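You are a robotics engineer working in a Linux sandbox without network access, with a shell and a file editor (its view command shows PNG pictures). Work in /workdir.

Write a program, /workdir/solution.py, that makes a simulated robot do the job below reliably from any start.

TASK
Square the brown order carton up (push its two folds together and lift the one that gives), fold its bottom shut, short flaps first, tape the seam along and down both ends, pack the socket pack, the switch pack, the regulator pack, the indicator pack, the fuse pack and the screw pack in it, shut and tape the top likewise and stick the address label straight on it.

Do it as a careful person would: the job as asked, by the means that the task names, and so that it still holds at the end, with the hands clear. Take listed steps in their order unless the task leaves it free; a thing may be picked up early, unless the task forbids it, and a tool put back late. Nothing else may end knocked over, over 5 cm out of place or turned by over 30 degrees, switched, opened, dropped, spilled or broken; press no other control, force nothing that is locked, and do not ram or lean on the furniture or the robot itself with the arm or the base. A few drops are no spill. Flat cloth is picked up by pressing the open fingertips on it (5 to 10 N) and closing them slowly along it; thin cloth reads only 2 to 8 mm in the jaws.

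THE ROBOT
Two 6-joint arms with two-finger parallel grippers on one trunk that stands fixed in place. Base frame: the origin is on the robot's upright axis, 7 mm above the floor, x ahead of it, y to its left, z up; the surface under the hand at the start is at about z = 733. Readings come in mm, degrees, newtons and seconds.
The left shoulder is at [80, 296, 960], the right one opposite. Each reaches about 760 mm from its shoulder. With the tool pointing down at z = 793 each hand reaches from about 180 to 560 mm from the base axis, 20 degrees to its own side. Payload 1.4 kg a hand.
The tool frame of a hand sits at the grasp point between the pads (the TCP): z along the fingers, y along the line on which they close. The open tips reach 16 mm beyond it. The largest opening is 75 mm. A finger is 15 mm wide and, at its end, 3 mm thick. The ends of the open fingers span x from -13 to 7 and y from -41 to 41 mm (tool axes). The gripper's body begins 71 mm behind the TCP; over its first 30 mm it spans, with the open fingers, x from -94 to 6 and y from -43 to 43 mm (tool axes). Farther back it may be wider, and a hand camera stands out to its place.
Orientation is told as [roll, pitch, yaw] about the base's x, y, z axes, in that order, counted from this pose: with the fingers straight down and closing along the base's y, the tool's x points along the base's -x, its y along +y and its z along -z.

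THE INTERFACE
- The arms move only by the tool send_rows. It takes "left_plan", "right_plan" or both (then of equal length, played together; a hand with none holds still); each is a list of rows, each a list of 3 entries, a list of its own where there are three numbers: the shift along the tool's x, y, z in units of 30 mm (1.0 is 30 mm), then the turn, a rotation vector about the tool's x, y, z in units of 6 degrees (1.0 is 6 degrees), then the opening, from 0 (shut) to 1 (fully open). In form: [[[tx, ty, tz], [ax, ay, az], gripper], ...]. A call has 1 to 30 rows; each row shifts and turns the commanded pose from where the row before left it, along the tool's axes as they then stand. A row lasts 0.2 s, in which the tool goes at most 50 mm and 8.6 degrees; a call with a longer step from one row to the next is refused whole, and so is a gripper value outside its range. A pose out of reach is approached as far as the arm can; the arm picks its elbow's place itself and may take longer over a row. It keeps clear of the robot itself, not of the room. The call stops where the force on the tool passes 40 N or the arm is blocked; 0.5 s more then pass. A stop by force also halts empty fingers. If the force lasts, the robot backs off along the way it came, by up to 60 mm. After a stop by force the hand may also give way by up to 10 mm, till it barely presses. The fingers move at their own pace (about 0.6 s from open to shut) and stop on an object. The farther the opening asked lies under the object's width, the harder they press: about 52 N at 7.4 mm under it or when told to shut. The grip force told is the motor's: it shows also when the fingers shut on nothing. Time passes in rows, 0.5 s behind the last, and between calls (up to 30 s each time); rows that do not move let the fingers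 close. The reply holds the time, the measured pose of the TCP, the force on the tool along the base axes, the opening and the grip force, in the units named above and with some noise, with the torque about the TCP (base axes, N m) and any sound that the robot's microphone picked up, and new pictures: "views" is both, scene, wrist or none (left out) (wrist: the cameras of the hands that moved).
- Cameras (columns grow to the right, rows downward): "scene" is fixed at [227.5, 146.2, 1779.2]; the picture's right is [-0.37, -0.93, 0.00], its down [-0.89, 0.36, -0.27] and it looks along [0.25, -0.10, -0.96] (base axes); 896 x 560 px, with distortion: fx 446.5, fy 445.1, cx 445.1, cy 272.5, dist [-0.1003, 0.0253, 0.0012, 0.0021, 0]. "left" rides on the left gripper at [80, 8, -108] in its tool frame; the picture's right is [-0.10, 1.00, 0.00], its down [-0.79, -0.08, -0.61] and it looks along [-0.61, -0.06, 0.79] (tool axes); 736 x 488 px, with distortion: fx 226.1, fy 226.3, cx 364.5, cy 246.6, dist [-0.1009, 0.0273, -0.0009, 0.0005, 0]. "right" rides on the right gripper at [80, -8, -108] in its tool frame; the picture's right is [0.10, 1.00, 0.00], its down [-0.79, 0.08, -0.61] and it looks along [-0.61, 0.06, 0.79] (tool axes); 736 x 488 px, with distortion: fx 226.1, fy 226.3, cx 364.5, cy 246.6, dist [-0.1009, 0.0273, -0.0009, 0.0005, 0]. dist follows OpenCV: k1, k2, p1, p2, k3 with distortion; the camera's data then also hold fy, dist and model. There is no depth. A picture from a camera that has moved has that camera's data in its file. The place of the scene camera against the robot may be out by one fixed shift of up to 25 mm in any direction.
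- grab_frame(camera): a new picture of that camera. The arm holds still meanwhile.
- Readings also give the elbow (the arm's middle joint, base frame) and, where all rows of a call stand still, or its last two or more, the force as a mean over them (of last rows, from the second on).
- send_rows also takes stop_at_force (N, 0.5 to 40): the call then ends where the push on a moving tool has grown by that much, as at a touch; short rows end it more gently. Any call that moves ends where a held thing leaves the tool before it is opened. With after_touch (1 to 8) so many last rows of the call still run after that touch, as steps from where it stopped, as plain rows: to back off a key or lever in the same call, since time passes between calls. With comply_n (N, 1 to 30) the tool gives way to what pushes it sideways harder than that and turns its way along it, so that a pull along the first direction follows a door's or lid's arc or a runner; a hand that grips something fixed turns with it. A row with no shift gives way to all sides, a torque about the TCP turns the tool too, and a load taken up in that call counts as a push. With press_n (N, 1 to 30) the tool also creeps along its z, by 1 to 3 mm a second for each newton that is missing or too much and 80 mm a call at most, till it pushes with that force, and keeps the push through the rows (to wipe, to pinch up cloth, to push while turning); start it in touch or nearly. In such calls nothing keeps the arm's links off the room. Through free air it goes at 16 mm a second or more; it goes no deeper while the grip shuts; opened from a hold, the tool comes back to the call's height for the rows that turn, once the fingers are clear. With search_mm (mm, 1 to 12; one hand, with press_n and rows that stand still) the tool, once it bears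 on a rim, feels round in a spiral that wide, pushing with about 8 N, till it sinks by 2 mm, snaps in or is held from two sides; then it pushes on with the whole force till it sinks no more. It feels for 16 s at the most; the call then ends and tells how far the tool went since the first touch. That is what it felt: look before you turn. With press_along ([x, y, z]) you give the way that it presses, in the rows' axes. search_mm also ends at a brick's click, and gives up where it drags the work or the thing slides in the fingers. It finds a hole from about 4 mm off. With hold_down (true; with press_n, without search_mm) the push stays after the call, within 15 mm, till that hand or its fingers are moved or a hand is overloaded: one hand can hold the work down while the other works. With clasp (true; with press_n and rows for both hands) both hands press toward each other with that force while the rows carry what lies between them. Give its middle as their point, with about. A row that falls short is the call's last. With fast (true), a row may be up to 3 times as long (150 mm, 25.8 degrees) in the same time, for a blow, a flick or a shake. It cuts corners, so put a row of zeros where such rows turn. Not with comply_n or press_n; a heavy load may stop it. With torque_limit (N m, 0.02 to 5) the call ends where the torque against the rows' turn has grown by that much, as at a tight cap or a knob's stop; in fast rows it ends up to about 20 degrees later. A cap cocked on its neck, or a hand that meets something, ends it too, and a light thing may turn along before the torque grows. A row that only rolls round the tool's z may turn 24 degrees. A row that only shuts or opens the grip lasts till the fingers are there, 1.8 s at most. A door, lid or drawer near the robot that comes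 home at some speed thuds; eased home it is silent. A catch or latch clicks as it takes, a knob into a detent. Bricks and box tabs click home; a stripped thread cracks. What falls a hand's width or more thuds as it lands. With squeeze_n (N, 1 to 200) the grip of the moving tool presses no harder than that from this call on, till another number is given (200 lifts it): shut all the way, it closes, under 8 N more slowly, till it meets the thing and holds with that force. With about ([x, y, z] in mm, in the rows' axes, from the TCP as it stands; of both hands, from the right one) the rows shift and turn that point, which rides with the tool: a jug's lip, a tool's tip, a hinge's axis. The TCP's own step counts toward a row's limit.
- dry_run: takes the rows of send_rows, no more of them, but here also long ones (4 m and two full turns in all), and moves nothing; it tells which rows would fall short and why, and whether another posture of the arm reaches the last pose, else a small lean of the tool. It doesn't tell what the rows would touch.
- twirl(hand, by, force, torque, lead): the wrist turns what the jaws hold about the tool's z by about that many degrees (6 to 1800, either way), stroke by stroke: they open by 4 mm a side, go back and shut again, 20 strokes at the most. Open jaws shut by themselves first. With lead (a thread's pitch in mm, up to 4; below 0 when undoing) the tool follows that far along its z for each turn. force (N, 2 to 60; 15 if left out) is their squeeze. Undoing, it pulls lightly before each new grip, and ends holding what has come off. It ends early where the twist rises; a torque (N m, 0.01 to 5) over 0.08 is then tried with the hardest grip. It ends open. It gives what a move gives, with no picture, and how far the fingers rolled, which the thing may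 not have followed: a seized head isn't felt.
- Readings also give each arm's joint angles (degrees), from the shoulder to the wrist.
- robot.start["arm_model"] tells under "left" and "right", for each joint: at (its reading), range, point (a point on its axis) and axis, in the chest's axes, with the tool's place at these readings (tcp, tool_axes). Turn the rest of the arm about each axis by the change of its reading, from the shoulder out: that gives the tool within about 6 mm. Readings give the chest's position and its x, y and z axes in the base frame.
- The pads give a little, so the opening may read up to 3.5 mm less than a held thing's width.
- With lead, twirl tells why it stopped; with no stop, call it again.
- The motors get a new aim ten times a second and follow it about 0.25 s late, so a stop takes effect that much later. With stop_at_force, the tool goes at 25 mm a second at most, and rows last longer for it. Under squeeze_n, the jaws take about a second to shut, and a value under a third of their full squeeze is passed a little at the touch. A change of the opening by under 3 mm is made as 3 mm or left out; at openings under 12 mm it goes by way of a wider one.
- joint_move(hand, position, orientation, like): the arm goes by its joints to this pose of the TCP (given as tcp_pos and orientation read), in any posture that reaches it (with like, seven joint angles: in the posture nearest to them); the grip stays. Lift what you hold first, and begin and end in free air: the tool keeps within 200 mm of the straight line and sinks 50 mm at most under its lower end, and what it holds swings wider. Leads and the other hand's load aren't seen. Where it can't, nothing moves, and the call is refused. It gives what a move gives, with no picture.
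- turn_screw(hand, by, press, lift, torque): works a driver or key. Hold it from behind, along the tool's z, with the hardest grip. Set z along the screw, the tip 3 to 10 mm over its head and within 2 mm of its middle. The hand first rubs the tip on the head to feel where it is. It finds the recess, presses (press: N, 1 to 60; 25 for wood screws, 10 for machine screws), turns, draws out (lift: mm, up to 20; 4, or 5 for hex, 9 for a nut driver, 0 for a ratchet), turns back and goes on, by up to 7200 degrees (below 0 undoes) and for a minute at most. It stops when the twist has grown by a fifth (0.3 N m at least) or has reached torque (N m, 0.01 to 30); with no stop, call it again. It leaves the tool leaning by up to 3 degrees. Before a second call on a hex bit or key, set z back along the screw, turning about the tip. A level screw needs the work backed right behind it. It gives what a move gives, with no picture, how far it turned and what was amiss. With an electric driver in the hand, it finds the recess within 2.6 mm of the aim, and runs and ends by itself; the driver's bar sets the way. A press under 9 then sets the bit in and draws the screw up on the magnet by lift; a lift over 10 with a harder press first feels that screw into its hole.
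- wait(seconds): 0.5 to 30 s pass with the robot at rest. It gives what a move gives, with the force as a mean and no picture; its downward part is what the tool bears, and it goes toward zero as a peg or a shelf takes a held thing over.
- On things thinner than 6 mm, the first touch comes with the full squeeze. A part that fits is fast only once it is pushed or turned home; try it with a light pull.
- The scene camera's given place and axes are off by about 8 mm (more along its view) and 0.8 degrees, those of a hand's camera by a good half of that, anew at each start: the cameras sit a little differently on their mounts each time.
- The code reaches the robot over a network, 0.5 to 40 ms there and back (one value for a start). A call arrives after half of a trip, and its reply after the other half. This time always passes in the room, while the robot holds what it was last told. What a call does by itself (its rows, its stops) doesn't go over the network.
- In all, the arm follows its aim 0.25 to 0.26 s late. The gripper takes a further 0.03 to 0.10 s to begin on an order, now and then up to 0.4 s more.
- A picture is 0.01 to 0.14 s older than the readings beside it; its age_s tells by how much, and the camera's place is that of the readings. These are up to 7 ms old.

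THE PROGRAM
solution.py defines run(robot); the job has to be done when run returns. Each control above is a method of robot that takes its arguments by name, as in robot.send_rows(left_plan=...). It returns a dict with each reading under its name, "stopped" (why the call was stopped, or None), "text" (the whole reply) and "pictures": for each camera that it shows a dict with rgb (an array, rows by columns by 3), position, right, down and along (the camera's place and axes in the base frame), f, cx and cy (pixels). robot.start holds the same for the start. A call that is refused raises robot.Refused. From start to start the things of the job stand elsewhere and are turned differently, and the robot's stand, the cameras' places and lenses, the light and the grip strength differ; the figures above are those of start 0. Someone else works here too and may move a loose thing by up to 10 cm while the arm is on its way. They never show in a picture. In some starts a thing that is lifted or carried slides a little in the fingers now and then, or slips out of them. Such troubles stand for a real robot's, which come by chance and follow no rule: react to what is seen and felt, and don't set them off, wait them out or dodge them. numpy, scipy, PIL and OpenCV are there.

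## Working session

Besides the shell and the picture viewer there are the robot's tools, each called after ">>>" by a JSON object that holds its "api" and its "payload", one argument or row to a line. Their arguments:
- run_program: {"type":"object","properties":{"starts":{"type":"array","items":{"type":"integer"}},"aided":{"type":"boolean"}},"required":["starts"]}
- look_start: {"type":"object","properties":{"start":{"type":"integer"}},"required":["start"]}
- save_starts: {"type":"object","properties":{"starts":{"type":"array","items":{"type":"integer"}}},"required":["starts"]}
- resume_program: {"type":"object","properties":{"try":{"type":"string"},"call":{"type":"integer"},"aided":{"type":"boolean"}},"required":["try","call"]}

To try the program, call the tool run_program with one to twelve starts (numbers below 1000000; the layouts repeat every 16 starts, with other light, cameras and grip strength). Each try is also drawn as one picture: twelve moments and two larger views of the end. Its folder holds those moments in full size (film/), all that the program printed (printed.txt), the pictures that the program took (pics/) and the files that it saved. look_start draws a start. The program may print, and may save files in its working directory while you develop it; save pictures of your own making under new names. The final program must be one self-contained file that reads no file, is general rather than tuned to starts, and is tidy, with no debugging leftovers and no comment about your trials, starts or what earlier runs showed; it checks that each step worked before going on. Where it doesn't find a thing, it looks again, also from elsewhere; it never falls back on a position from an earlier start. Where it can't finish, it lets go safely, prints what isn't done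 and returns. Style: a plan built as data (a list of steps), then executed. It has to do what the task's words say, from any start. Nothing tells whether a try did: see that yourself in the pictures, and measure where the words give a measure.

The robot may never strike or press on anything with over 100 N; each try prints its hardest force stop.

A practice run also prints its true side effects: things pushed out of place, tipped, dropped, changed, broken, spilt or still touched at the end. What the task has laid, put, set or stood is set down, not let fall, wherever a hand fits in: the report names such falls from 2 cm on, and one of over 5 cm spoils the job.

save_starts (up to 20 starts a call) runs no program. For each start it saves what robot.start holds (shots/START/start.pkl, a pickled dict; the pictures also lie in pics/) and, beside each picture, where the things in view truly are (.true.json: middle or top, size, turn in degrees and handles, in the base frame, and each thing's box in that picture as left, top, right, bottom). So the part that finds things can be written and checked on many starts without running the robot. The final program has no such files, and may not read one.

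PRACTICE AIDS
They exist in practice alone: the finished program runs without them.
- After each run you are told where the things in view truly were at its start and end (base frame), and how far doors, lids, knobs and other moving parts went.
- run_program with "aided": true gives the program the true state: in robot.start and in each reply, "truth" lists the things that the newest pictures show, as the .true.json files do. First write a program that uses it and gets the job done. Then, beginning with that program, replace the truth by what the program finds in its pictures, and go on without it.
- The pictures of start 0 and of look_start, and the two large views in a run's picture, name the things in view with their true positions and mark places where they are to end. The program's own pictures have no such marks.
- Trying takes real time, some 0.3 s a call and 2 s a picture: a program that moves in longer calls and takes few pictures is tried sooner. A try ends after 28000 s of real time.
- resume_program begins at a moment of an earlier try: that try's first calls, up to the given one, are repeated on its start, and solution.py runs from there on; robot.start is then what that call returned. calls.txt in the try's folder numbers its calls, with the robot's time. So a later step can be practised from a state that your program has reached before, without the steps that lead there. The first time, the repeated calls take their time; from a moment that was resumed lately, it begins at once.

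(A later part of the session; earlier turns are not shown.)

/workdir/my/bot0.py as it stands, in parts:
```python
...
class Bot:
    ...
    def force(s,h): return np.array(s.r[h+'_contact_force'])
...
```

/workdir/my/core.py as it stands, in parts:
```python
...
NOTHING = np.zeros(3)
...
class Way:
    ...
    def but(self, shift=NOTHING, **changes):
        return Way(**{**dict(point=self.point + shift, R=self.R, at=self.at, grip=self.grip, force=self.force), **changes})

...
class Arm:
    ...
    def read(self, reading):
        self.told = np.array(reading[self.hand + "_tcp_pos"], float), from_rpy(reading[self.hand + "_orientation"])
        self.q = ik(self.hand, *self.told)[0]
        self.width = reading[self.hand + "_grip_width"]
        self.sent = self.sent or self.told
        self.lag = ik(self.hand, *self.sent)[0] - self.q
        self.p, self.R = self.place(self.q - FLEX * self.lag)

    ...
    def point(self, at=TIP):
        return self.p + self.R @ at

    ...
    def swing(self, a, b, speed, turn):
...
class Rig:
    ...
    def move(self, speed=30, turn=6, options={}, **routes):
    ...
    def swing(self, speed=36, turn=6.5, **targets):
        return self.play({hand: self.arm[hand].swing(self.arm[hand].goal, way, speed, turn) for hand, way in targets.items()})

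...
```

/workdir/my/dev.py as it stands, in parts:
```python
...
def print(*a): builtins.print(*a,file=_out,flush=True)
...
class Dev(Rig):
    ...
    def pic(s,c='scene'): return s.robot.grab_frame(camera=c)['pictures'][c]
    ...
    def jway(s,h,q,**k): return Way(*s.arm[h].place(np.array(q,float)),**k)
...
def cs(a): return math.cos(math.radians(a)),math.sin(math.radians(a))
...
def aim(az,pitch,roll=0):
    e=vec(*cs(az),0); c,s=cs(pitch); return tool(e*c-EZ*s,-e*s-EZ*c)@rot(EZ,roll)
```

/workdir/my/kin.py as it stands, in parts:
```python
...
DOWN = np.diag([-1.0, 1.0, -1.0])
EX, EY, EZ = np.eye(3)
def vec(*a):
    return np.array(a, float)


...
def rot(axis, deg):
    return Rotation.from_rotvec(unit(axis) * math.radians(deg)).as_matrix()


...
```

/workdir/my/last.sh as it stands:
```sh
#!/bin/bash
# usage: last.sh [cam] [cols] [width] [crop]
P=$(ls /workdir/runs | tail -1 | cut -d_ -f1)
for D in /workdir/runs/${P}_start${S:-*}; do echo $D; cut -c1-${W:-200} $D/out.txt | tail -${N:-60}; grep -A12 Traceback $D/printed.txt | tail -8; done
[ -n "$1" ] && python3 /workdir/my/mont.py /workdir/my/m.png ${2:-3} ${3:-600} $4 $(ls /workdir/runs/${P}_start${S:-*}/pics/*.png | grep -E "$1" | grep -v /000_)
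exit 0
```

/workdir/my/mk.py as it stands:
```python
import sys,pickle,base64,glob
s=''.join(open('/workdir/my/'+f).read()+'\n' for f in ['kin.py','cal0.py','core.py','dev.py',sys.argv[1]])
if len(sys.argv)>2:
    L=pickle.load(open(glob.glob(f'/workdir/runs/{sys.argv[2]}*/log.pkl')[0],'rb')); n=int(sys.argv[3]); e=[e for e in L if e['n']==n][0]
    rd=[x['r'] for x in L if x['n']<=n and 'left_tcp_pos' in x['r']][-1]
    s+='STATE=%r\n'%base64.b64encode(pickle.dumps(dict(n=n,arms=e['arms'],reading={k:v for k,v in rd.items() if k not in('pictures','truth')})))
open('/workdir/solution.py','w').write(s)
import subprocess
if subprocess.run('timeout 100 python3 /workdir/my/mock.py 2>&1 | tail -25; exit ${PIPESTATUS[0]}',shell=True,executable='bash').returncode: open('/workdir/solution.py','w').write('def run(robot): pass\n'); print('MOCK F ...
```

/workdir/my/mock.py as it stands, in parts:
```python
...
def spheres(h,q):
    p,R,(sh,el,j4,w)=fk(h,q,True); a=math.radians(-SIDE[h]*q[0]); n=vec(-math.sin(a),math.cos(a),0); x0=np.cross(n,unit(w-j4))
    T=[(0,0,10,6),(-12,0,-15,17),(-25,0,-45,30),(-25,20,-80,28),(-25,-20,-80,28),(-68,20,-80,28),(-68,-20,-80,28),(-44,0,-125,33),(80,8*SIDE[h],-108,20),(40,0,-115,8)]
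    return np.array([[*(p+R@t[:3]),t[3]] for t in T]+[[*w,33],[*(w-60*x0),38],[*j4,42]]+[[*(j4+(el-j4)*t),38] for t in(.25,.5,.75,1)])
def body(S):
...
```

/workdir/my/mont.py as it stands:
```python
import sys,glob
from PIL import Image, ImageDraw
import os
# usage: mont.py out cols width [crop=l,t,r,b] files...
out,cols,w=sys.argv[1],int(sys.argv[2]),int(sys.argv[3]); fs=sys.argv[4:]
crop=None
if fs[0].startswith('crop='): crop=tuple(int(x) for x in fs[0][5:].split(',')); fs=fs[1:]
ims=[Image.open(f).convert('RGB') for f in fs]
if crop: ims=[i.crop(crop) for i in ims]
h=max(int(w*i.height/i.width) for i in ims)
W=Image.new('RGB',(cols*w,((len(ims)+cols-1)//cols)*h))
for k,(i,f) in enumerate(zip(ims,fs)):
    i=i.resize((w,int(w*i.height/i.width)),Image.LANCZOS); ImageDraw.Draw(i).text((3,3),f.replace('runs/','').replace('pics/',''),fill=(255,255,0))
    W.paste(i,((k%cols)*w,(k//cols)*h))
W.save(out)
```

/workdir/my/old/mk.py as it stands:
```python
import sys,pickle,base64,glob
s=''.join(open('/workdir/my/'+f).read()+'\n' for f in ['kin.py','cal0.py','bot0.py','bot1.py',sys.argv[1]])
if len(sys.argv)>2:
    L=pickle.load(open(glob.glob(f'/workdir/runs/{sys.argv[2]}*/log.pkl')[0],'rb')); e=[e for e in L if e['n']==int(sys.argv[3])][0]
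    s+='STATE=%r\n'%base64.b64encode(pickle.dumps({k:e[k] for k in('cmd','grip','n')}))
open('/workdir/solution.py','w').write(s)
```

```bash
cd /workdir/my; N=150 W=110 ./last.sh 'scene|left' 3 600
```

```text
/workdir/runs/053_start10
   T red tape gun centre [442.0, -298.0, 866.0] yaw 58.0 tilt 1 handles [[407.0, -386.0, 865.0]]
13 up r [ 426.9 -357.2  856.6] err [-1.6  3.1 -1.4] [ 0.5  0.4 -0.1] F [-0.8  0.2 -5.3] q [-21  26 106  50  74
gun centre in hand [55.4 15.5  7.3]
-- 0
19 (-110, 40, 0, 0, 0, -60) [ -59.9 -107.8   39.5] F [ 1.1  0.3 -4.7]
20 (-110, 13, 0, 0, 0, -60) [ -59.1 -108.2   15.5] F [-1.3 -0.1 -2.5]
21 (-110, 13, 0, 0, -5, -60) [ -54.5 -107.9   17.5] F [-0.4  0.9  1.8]
22 (-95, 13, 0, 1, -5, -60) [-54.3 -85.3  17.7] F [-1.5 -0.9  1.9]
23 (-80, 13, 0, 1, -5, -60) [-55.1 -70.3  17.8] F [-2.2 -1.8  2. ]
24 (-50, 13, 0, 1, -5, -60) [-57.6 -38.2  18.1] F [-0.4 -1.2  1.4]
25 (-50, 13, 5, 1, -5, -60) [-56.7 -35.1  17.6] F [-2.8 -1.4  1.1]
26 (-50, 13, 10, 1, -5, -60) [-56.  -33.3  17.6] F [-1.7 -1.3  0.6]
27 (-50, 13, 15, 1, -5, -60) [-54.7 -31.6  17.3] F [-1.5 -1.6  2.5]
28 (-50, 13, 20, 1, -5, -60) [-52.6 -30.7  17.4] F [0.3 0.6 1.4]
29 (-50, 13, 30, 1, -5, -60) [-49.7 -28.7  17.1] F [-1.8 -1.3  0. ]
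30 (-50, 13, 40, 1, -5, -60) [-48.4 -26.8  16.5] F [-1.  -2.6  1.4]
31 (-50, 13, 50, 1, -5, -60) [-45.6 -26.8  16. ] F [-1.7 -0.5  2.7]
32 (-50, 13, 50, 0, 0, -60) [-55.8 -43.9  18.2] F [-0.3  0.9 -2.6]
33 (-50, 23, 50, 0, 0, -60) [-59.4 -49.4  22.8] F [-0.   1.1 -5.6]
34 (-50, 33, 50, 0, 0, -60) [-60.  -49.9  32. ] F [ 0.2  0.6 -6.4]
35 (-50, 43, 50, 0, 0, -60) [-59.9 -50.1  40.7] F [ 0.9  0.7 -5. ]
36 (-50, 58, 50, 0, 0, -60) [-59.4 -50.5  55.5] F [ 0.5 -0.1 -5.9]
37 (-50, 80, 50, 0, 0, -60) [-60.2 -51.4  78.7] F [ 1.5  1.6 -5.5]
38 (-90, 80, 50, 0, 0, -60) [-60.3 -90.8  77.7] F [ 2.5  1.8 -4.3]
-- 30
40 (-110, 40, 30, 0, 0, 0) [   1.  -110.7   40.1] F [-1.9 -0.1 -3.7]
41 (-110, 13, 30, 0, 0, 0) [   1.8 -110.2   16.3] F [ 0.1  0.3 -2.7]
42 (-110, 13, 30, 0, -5, 0) [   3.3 -110.    15.7] F [-1.   0.7  2.6]
43 (-95, 13, 30, 1, -5, 0) [  6.5 -84.2  16. ] F [-1.4 -1.2 -0.1]
44 (-80, 13, 30, 1, -5, 0) [  6.3 -67.7  16. ] F [-4.2 -2.5  2.6]
45 (-50, 13, 30, 1, -5, 0) [  7.7 -36.6  16.6] F [-1.1 -1.9  0.4]
46 (-50, 13, 20, 1, -5, 0) [  8.2 -37.1  16.9] F [1.5 0.8 0.9]
47 (-50, 13, 10, 1, -5, 0) [  8.9 -36.7  16.9] F [1.3 0.8 1.7]
48 (-50, 13, 0, 1, -5, 0) [  5.8 -35.7  17.2] F [ 3.  -0.3  0.7]
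49 (-50, 13, -10, 1, -5, 0) [  1.  -37.9  17.4] F [0.5 0.7 0.7]
50 (-50, 13, -20, 1, -5, 0) [ -1.8 -38.7  17.2] F [-1.7  1.7  1.7]
51 (-50, 13, -30, 1, -5, 0) [ -1.8 -40.1  17.3] F [-2.5  1.6  1.8]
52 (-50, 13, -30, 0, 0, 0) [ -1.  -43.7  17. ] F [-0.6  1.3 -3. ]
53 (-50, 23, -30, 0, 0, 0) [ -0.6 -44.7  25.1] F [-2.   0.2 -5.4]
54 (-50, 33, -30, 0, 0, 0) [ -0.  -45.7  34.3] F [ 0.3  1.  -5.1]
55 (-50, 43, -30, 0, 0, 0) [ -0.1 -45.5  42.9] F [ 1.   0.3 -5.3]
56 (-50, 58, -30, 0, 0, 0) [  0.3 -45.7  58.2] F [ 0.9 -0.5 -5. ]
57 (-50, 80, -30, 0, 0, 0) [ -0.2 -46.6  79.3] F [-0.   0.3 -6.3]
58 (-90, 80, -30, 0, 0, 0) [  2.3 -90.4  81.6] F [-2.3  1.9 -3.1]
-- 10
60 (-110, 40, 10, 0, 0, 60) [  62.3 -110.4   43.4] F [-2.5 -1.2 -4.2]
61 (-110, 13, 10, 0, 0, 60) [  64.5 -109.3   18. ] F [ 2.3  0.4 -2.9]
62 (-110, 13, 10, 0, -5, 60) [  63.8 -110.2   15.9] F [-2.4 -0.7  1.1]
63 (-95, 13, 10, 1, -5, 60) [ 66.2 -87.7  16.6] F [-1.5 -1.6  2.5]
64 (-80, 13, 10, 1, -5, 60) [ 64.3 -69.9  16.7] F [-1.7 -1.3  0.8]
65 (-50, 13, 10, 1, -5, 60) [ 63.5 -39.1  16.9] F [-0.8 -0.1  0.7]
66 (-50, 13, 10, 0, -5, 60) [ 64.3 -41.3  17. ] F [-0.2 -0.7  0.6]
67 (-55, 13, 10, 0, -5, 60) [ 66.6 -45.3  17. ] F [1.1 1.  2. ]
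68 (-60, 13, 10, 0, -5, 60) [ 67.9 -49.8  16.7] F [1.8 1.2 1.3]
69 (-70, 13, 10, 0, -5, 60) [ 67.6 -60.   16.3] F [1.6 1.  1.6]
70 (-80, 13, 10, 0, -5, 60) [ 67.8 -71.   16.3] F [0.9 1.5 0.6]
71 (-80, 13, 10, 0, 0, 60) [ 65.7 -79.   14.2] F [ 0.8  0.2 -3.9]
72 (-80, 23, 10, 0, 0, 60) [ 61.8 -80.3  19.2] F [ 0.3  0.4 -5.9]
73 (-80, 33, 10, 0, 0, 60) [ 61.9 -80.3  29.4] F [ 1.4  1.3 -5.4]
74 (-80, 43, 10, 0, 0, 60) [ 61.8 -80.1  38.8] F [ 0.4  0.2 -5.7]
75 (-80, 58, 10, 0, 0, 60) [ 63.  -80.1  53.7] F [ 0.8  0.3 -5.7]
76 (-80, 80, 10, 0, 0, 60) [ 63.2 -80.6  74.6] F [ 0.3 -0.6 -5.2]
77 (-120, 80, 10, 0, 0, 60) [  62.2 -120.7   76.8] F [ 2.4  1.2 -4.5]
-- 30
79 (-110, 40, 30, 0, 0, -30) [ -25.6 -109.4   42.4] F [ 2.  -0.  -3.6]
80 (-110, 13, 30, 0, 0, -30) [ -27.  -112.5   17.1] F [ 0.3  0.  -3.1]
81 (-110, 13, 30, 0, -5, -30) [ -25.8 -111.7   15.9] F [0.  0.  1.3]
82 (-95, 13, 30, 1, -5, -30) [-22.4 -86.1  16.3] F [-1.  -0.7  0.5]
83 (-80, 13, 30, 1, -5, -30) [-21.5 -69.2  16.2] F [-1.3 -2.   1.8]
84 (-50, 13, 30, 1, -5, -30) [-22.  -38.5  16.8] F [ 0.7 -1.9  1. ]
85 (-50, 13, 30, 0, 0, -30) [-26.6 -48.8  16.8] F [-0.3 -0.6 -3.6]
86 (-50, 23, 30, 0, 0, -30) [-29.3 -50.9  19.7] F [ 1.1  0.3 -6.6]
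87 (-50, 33, 30, 0, 0, -30) [-27.1 -49.5  29.7] F [ 0.2 -0.4 -5.2]
88 (-50, 43, 30, 0, 0, -30) [-26.9 -49.9  39.7] F [ 0.6  0.8 -6.1]
89 (-50, 58, 30, 0, 0, -30) [-26.  -50.2  55.8] F [-0.3 -0.  -5.3]
90 (-50, 80, 30, 0, 0, -30) [-26.3 -51.4  76.9] F [-0.4 -0.4 -5.6]
91 (-90, 80, 30, 0, 0, -30) [-27.1 -92.4  78.7] F [ 2.3  1.8 -5.2]
-- 10
92 (-110, 40, 10, 0, 0, 30) [  34.8 -111.1   42.6] F [-5.1  0.3 -3.4]
93 (-110, 13, 10, 0, 0, 30) [  34.8 -110.5   15.3] F [-0.3  0.1 -2.3]
94 (-110, 13, 10, 0, -5, 30) [  37.6 -110.7   16.7] F [0.7 0.2 3. ]
95 (-95, 13, 10, 1, -5, 30) [ 41.  -86.6  17. ] F [-2.6 -0.9  1.5]
96 (-80, 13, 10, 1, -5, 30) [ 39.6 -68.4  17.1] F [-1.2 -1.1  0.5]
97 (-50, 13, 10, 1, -5, 30) [ 37.3 -39.1  17.3] F [-2.  -1.3  1.6]
98 (-50, 13, 10, 0, 0, 30) [ 35.6 -48.   16. ] F [-1.5 -1.1 -5. ]
99 (-50, 23, 10, 0, 0, 30) [ 30.5 -49.3  18.5] F [ 0.5 -1.4 -5.4]
100 (-50, 33, 10, 0, 0, 30) [ 33.2 -50.7  28.3] F [ 0.6  0.  -6.1]
101 (-50, 43, 10, 0, 0, 30) [ 33.6 -49.2  39.4] F [-0.1 -0.7 -4.6]
102 (-50, 58, 10, 0, 0, 30) [ 32.9 -50.4  54. ] F [-0.2  0.6 -4.6]
103 (-50, 80, 10, 0, 0, 30) [ 34.8 -49.8  76.3] F [-0.7 -0.1 -5.1]
104 (-90, 80, 10, 0, 0, 30) [ 34.  -89.3  77.1] F [ 2.   1.2 -3.4]
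```

View /workdir/my/m.png

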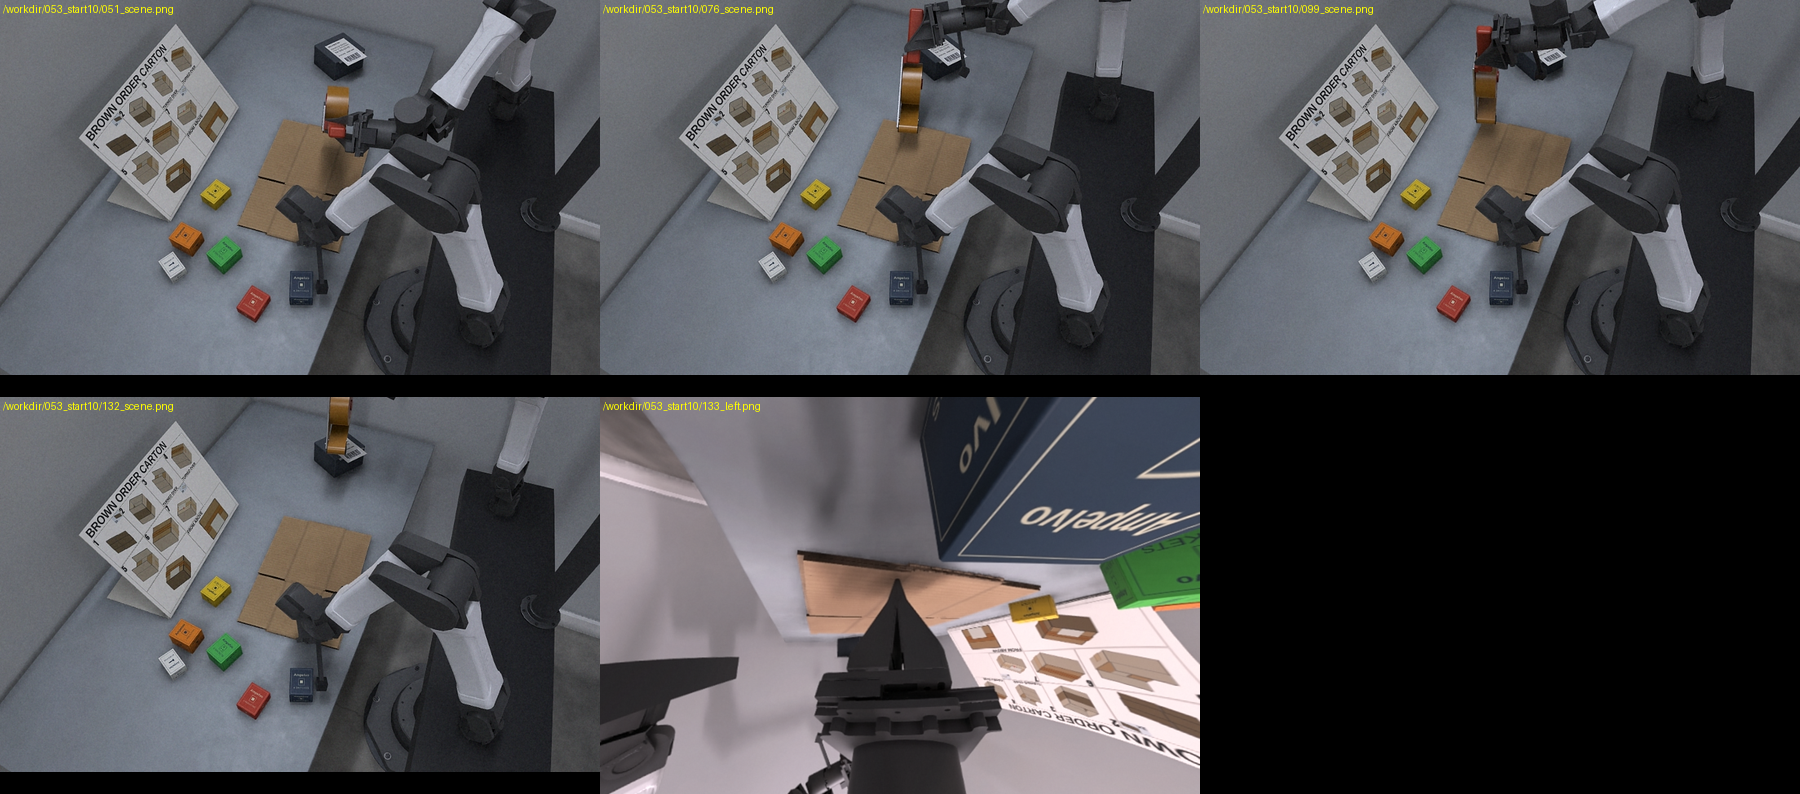

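```bash
cd /workdir; ls runs/052_start10/film runs/049_start10/pics runs/051_start10/pics runs/050_start10/pics | tr '\n' ' '; python3 - <<'E'
import cv2,numpy as np,glob
fs=sorted(glob.glob('runs/052_start10/film/*.png'))
print([cv2.imread(f).shape for f in fs[-3:]])
ims=[]
for f in fs[:12]:
    a=cv2.imread(f); k=a.shape[1]/896
    ims.append(cv2.resize(a[int(110*k):int(340*k),int(420*k):int(650*k)],(450,450),interpolation=cv2.INTER_CUBIC))
cv2.imwrite('my/m.png',np.vstack([np.hstack(ims[i:i+4]) for i in(0,4,8)]))
E
```

```text
runs/049_start10/pics: 172_right.json 172_right.png 175_right.json 175_right.png 176_scene.json 176_scene.png 180_right.json 180_right.png 183_right.json 183_right.png 188_right.json 188_right.png 190_right.json 190_right.png 191_left.json 191_left.png 192_scene.json 192_scene.png  runs/050_start10/pics: 148_scene.json 148_scene.png 175_right.json 175_right.png 201_left.json 201_left.png 214_scene.json 214_scene.png 215_left.json 215_left.png 222_scene.json 222_scene.png 223_left.json 223_left.png  runs/052_start10/film: 00_275s.png 01_289s.png 02_289s.png 03_305s.png 04_305s.png 05_321s.png 06_321s.png 07_330s.png 08_330s.png 09_340s.png 10_340s.png 11_340s.png [(400, 640, 3), (400, 640, 3), (400, 640, 3)]ls: cannot access 'runs/051_start10/pics': No such file or directory
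```

View /workdir/my/m.png

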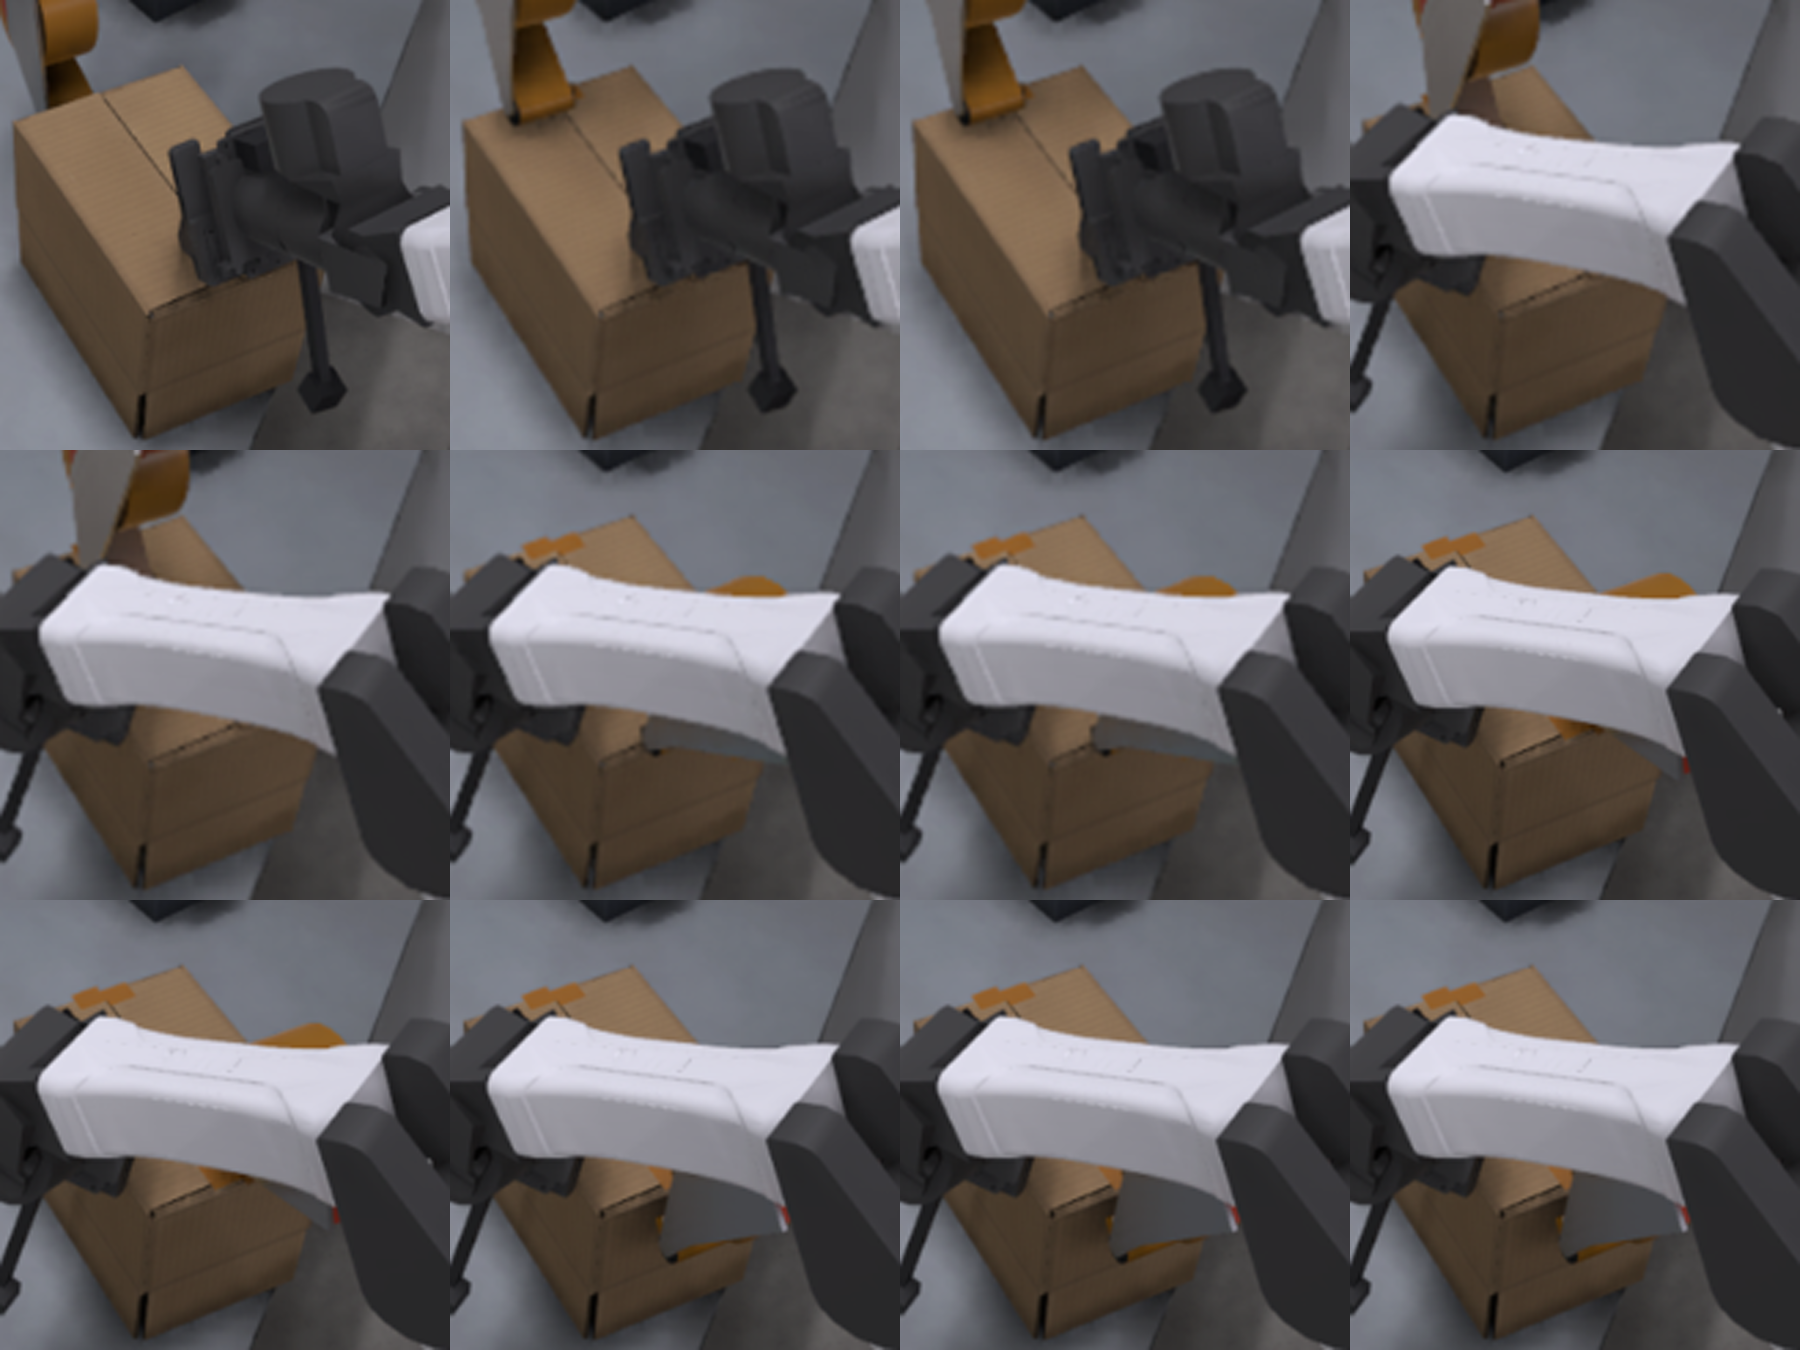

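```bash
cd /workdir; python3 - <<'E'
import cv2,numpy as np,glob
ims=[]
for f,(x,y,w) in [('049_start10/pics/192_scene',(420,110,200)),('049_start10/pics/191_left',(270,120,200)),('050_start10/pics/201_left',(220,60,300)),('050_start10/pics/215_left',(100,0,400)),('050_start10/pics/222_scene',(380,180,260)),('052_start10/pics/205_left',(290,140,160))]:
    a=cv2.imread('runs/'+f+'.png')
    ims.append(cv2.resize(a[y:y+w,x:x+w],(520,520),interpolation=cv2.INTER_CUBIC))
cv2.imwrite('my/m.png',(255*(np.vstack([np.hstack(ims[i:i+3]) for i in(0,3)])/255)**.8).astype(np.uint8))
E
tail -22 runs/049_start10/solution.py | cut -c1-220 | grep -v STATE
```

```text
    A=b.arm['right']
    H=vec(495,-304,763); w=G(H,2,0,gx=30)
    b.swing(right=w.but(vec(-10,0,70),R=rot(EY,-15)@w.R,grip=.8))
    print(b.robot.dry_run(right_plan=[[[0,0,0],[0,0,0],.8]])['text'][:500],A.sent[0],A.told[0])
    b.move(20,right=w); b.jaws(right=0)
    A.load=(4.5,vec(-85,15,0)); H=vec(410,-390,763)
    b.move(15,right=[G(vec(460,-304,763),2,0,40,gx=30),G(H,58,0,40,gx=30)]); b.move(8,right=G(H,58,0,gx=30)); A.load=(0,NOTHING); b.jaws(2,right=0); b.jaws(right=.8)
    b.move(right=G(H,58,0,70,gx=30)); b.swing(right=G(H,58,1,70))
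    b.move(15,right=G(H,58,1)); b.jaws(right=0); A.load=(4.5,vec(78,-15,20))
    b.move(15,right=G(H,58,1,100)); b.pic('right'); b.truth('gun'); b.show('up','right')
def main(b):
    fetch(b)
    b.swing(25,4,right=GW(-175,-20,-12)); rep(b); b.pic('right'); b.pic(); b.truth('gun','tape')
    b.move(8,right=GW(-135,-50,-12)); rep(b)
    b.move(3,right=GW(-126.5,-50,-12,1)); rep(b)
    b.move(3,right=GW(-126.5,-50,-12,3)); rep(b); b.pic('right')
    for w in((-126.5,-25,-12,3,1),(-126.5,0,-10,3,1),(-122.7,9,0,2,-1),(-113,13,10,1,-4),(-80,13,20,1,-5),(-50,13,20,1,-5)):
        b.move(5,3,right=GW(*w)); rep(b)
        if w[1]==0 or w[0]>-90: b.pic('right')
    b.pic('left'); b.pic(); b.truth('gun','tape')
```

View /workdir/my/m.png

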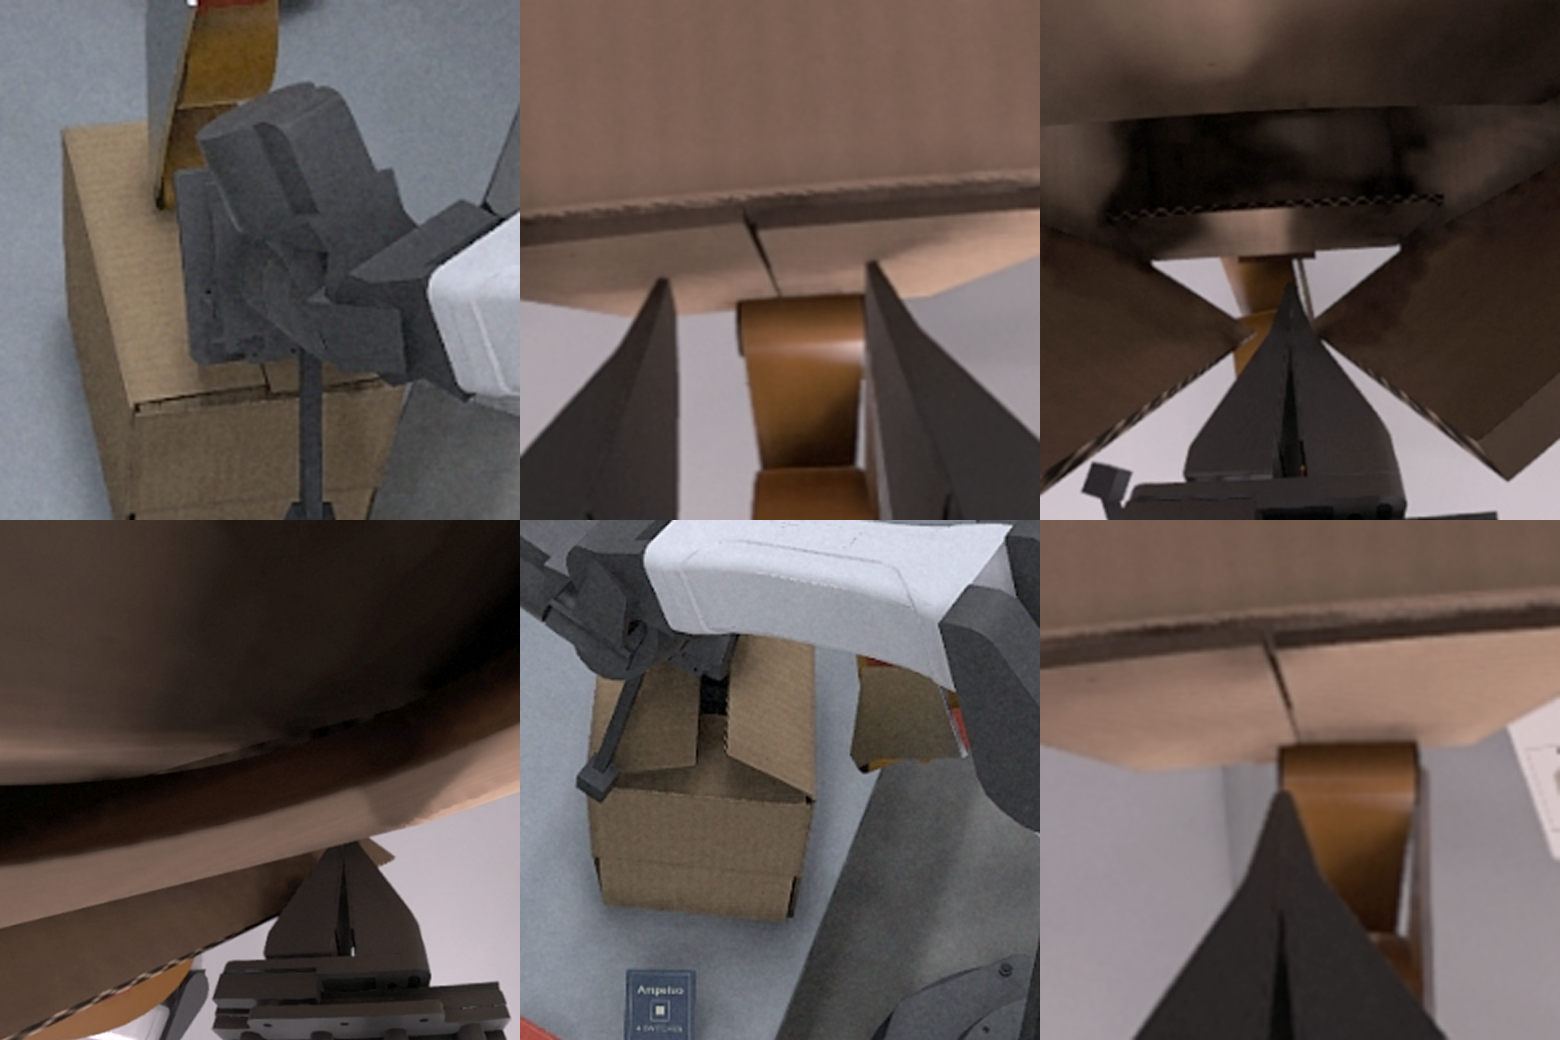

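```bash
cd /workdir/my; python3 - <<'E'
s=open('mock.py').read()
s=s.replace("+[[*(j4+(el-j4)*t),38] for t in(.25,.5,.75,1)])","+[[*(j4+(el-j4)*t),38] for t in(.25,.5,.75,1)]+[[*(el+(sh-el)*t),55] for t in(0,.2,.4,.6,.8)])")
open('mock.py','w').write(s)
E
cat > e29.py <<'E'
O,B=vec(431,-26,734),rot(EZ,46.5); V,U,_=B.T
Rg=rot(EY,-15)@rot(EZ,180)@DOWN; AT=Rg.T@vec(234-35,-31,1)
def GW(u,z,tau,fu=0,fz=0,v=0):
    X=-EZ*cs(tau)[0]-U*cs(tau)[1]; N=np.cross(EZ,U)
    return Way(O+u*U+(185+z)*EZ+v*V,np.column_stack([X,np.cross(N,X),N])@Rg,AT,None,fu*U+fz*EZ)
def regun(b):
    global AT
    if 'Mock' in str(b.robot.robot): return
    b.pic('right'); a=b.arm['right']; d=Rg@a.R.T@(vec(*b.robot.T['red tape gun']['centre'])-a.p); print('gun centre in hand',d)
    AT=Rg.T@(d+vec(141,-50.5,-7))
GUNIN=1
def main(b):
    at=lambda:B.T@(b.arm['right'].point(AT)-O)-185*EZ
    def rep(tag):
        T=b.robot.T; print(b.robot.n,np.array(tag),at(),[T[k]['now'] for k in T if k.endswith(('front bottom flap','back bottom flap'))],T['brown order carton']['centre'] if 'brown order carton' in T else '')
    L=b.arm['left']
    def go(*ws):
        for w in ws:
            g=GW(*w); b.move(4,2,right=g,left=L.goal.but(force=L.goal.force[2]*EZ-(g.force@U)*U)); rep(w)
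    b.swing(25,4,right=b.jway('right',[-30,10,90,10,60,0])); b.swing(25,4,right=GW(-200,0,5)); regun(b); b.pic()
    b.move(10,right=GW(-140,-75,12))
    go((-126.5,-75,12),*[(-126.5,z,12,4.5,.5) for z in range(-75,0,6)],(-126.5,-3,12,0),(-127,8,12),(-120,18,12),(-110,18,12),(-110,13,12),(-110,13,12,0,-6))
    go(*[(u,13,12+(u+110)*.13,.5,-6) for u in range(-104,-43,6)]); b.pic('left'); b.pic()
    Hs=lambda z,f=0,u=40:Way(O+u*U+60*V+(187+z)*EZ,aim(-102,30),(5,0,15),0,-f*EZ)
    b.move(10,left=[L.goal.but(force=NOTHING),L.goal.but(25*EZ+20*U,force=NOTHING,grip=0)])
    b.move(10,left=[Hs(25,0,70),Hs(15),Hs(0),Hs(0,12)])
    go(*[(u,13,12+(u+110)*.13,.5,-6) for u in range(-35,108,10)],(108,13,42,0,-6),(108,13,42),(120,18,42),(130,8,42),(129,-3,42),(126.5,-3,42,-1),*[(126.5,z,42,-4.5,-.5) for z in range(-3,-70,-6)])
    b.pic(); b.pic('left')
    go((126.5,-69,42),(136,-69,36),(146,-69,30),(156,-60,25),(166,-40,20),(166,0,20),(166,40,20),(120,60,15)); b.pic(); b.pic('left')
    b.move(right=GW(-150,80,0),left=[Hs(0),Hs(30)]); b.swing(left=Way(O+230*U+200*EZ,aim(-45,20)),right=b.jway('right',[-30,10,90,10,60,0])); b.pic('left'); b.pic()
E
python3 mk.py e29.py 050 143
```

```text
  mock call 56 body 51 hands 2
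  mock call 57 body 51 hands 2
  mock call 58 body 51 hands 7
```

>>> {"api": "resume_program", "payload": {
  "try": "050_start10",
  "call": 143,
  "aided": true
}}

```text
start 10: the program ran to its end; ended at 374 s after 90 calls; force stops 0; side effects: do gun is still touched; picture: runs/054_start10/film.png
truly, at the start (base frame, mm): brown order carton middle [489.0, 69.0, 736.0], turned -88.0 degrees; socket pack middle [602.0, 272.0, 756.0], turned 158.0 degrees; brown order carton inside top [442.0, 67.0, 813.0], turned -88.0 degrees; switch pack middle [410.0, 289.0, 756.0], turned -162.0 degrees; regulator pack middle [705.0, 265.0, 755.0], turned -99.0 degrees; indicator pack middle [496.0, 355.0, 748.0], turned 168.0 degrees; fuse pack middle [696.0, 123.0, 750.0], turned -18.0 degrees; screw pack middle [704.0, 338.0, 749.0], turned 59.0 degrees; address label middle [525.0, -463.0, 810.0], turned -125.0 degrees; brown order carton back bottom flap middle [404.0, -84.0, 745.0], turned to 0.0 degrees (shut 90.0, open 0.0); brown order carton front bottom flap middle [397.0, 65.0, 736.0], turned to 0.0 degrees (shut 90.0, open 0.0); brown order carton right bottom flap middle [409.0, -119.0, 739.0], turned to -0.0 degrees (shut 90.0, open 0.0); brown order carton left bottom flap middle [400.0, 101.0, 743.0], turned to 0.0 degrees (shut 90.0, open 0.0); brown order carton back wall middle [495.0, -81.0, 745.0], turned to 178.0 degrees (shut 90.0, open 0.0); brown order carton left wall middle [487.0, 104.0, 743.0], turned to 2.0 degrees (shut 90.0, open 0.0); brown order carton back top flap middle [586.0, -77.0, 745.0], turned to 0.0 degrees (shut 90.0, open 0.0)
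truly, at the end (base frame, mm): brown order carton middle [310.0, 91.0, 863.0], turned -101.0 degrees; socket pack middle [602.0, 272.0, 756.0], turned 158.0 degrees; brown order carton inside top [386.0, 76.0, 911.0], turned -101.0 degrees; switch pack middle [410.0, 289.0, 756.0], turned -162.0 degrees; regulator pack middle [705.0, 265.0, 755.0], turned -99.0 degrees; indicator pack middle [496.0, 355.0, 748.0], turned 168.0 degrees; fuse pack middle [696.0, 123.0, 750.0], turned -18.0 degrees; screw pack middle [704.0, 338.0, 749.0], turned 59.0 degrees; address label middle [525.0, -463.0, 810.0], turned -125.0 degrees; brown order carton front bottom flap middle [338.0, 85.0, 942.0], turned to 47.4 degrees (shut 90.0, open 0.0); red tape gun middle [522.0, -491.0, 1069.0], turned 80.0 degrees; brown order carton left bottom flap middle [398.0, 146.0, 907.0], turned to 98.7 degrees (shut 90.0, open 0.0); brown order carton left wall middle [407.0, 182.0, 863.0], turned to 87.4 degrees (shut 90.0, open 0.0); brown order carton right bottom flap middle [372.0, 0.0, 909.0], turned to 95.8 degrees (shut 90.0, open 0.0); brown order carton front top flap middle [311.0, 91.0, 772.0], turned to 0.4 degrees (shut 90.0, open 0.0); brown order carton back bottom flap middle [430.0, 60.0, 939.0], turned to 53.4 degrees (shut 90.0, open 0.0)
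truly, parts that move: brown order carton back bottom flap turns from 90 (shut) to 0 (open) degrees: 0 at the start, 0 to 90.5 on the way, 53.4 at the end; brown order carton front bottom flap turns from 90 (shut) to 0 (open) degrees: 0 at the start, 0 to 90.5 on the way, 47.4 at the end; brown order carton right bottom flap turns from 90 (shut) to 0 (open) degrees: -0 at the start, -0 to 99 on the way, 95.8 at the end; brown order carton left bottom flap turns from 90 (shut) to 0 (open) degrees: 0 at the start, 0 to 99.4 on the way, 98.7 at the end; brown order carton back wall turns from 90 (shut) to 0 (open) degrees: 178 at the start, 91.9 to 178 on the way, 92.6 at the end; brown order carton left wall turns from 90 (shut) to 0 (open) degrees: 2 at the start, 2 to 88.1 on the way, 87.4 at the end; brown order carton back top flap turns from 90 (shut) to 0 (open) degrees: 0 at the start, 0 to 2 on the way, 1 at the end; brown order carton right wall turns from 90 (shut) to 0 (open) degrees: 87.4 at the start, 87.4 to 88.1 on the way, 87.4 at the end
```

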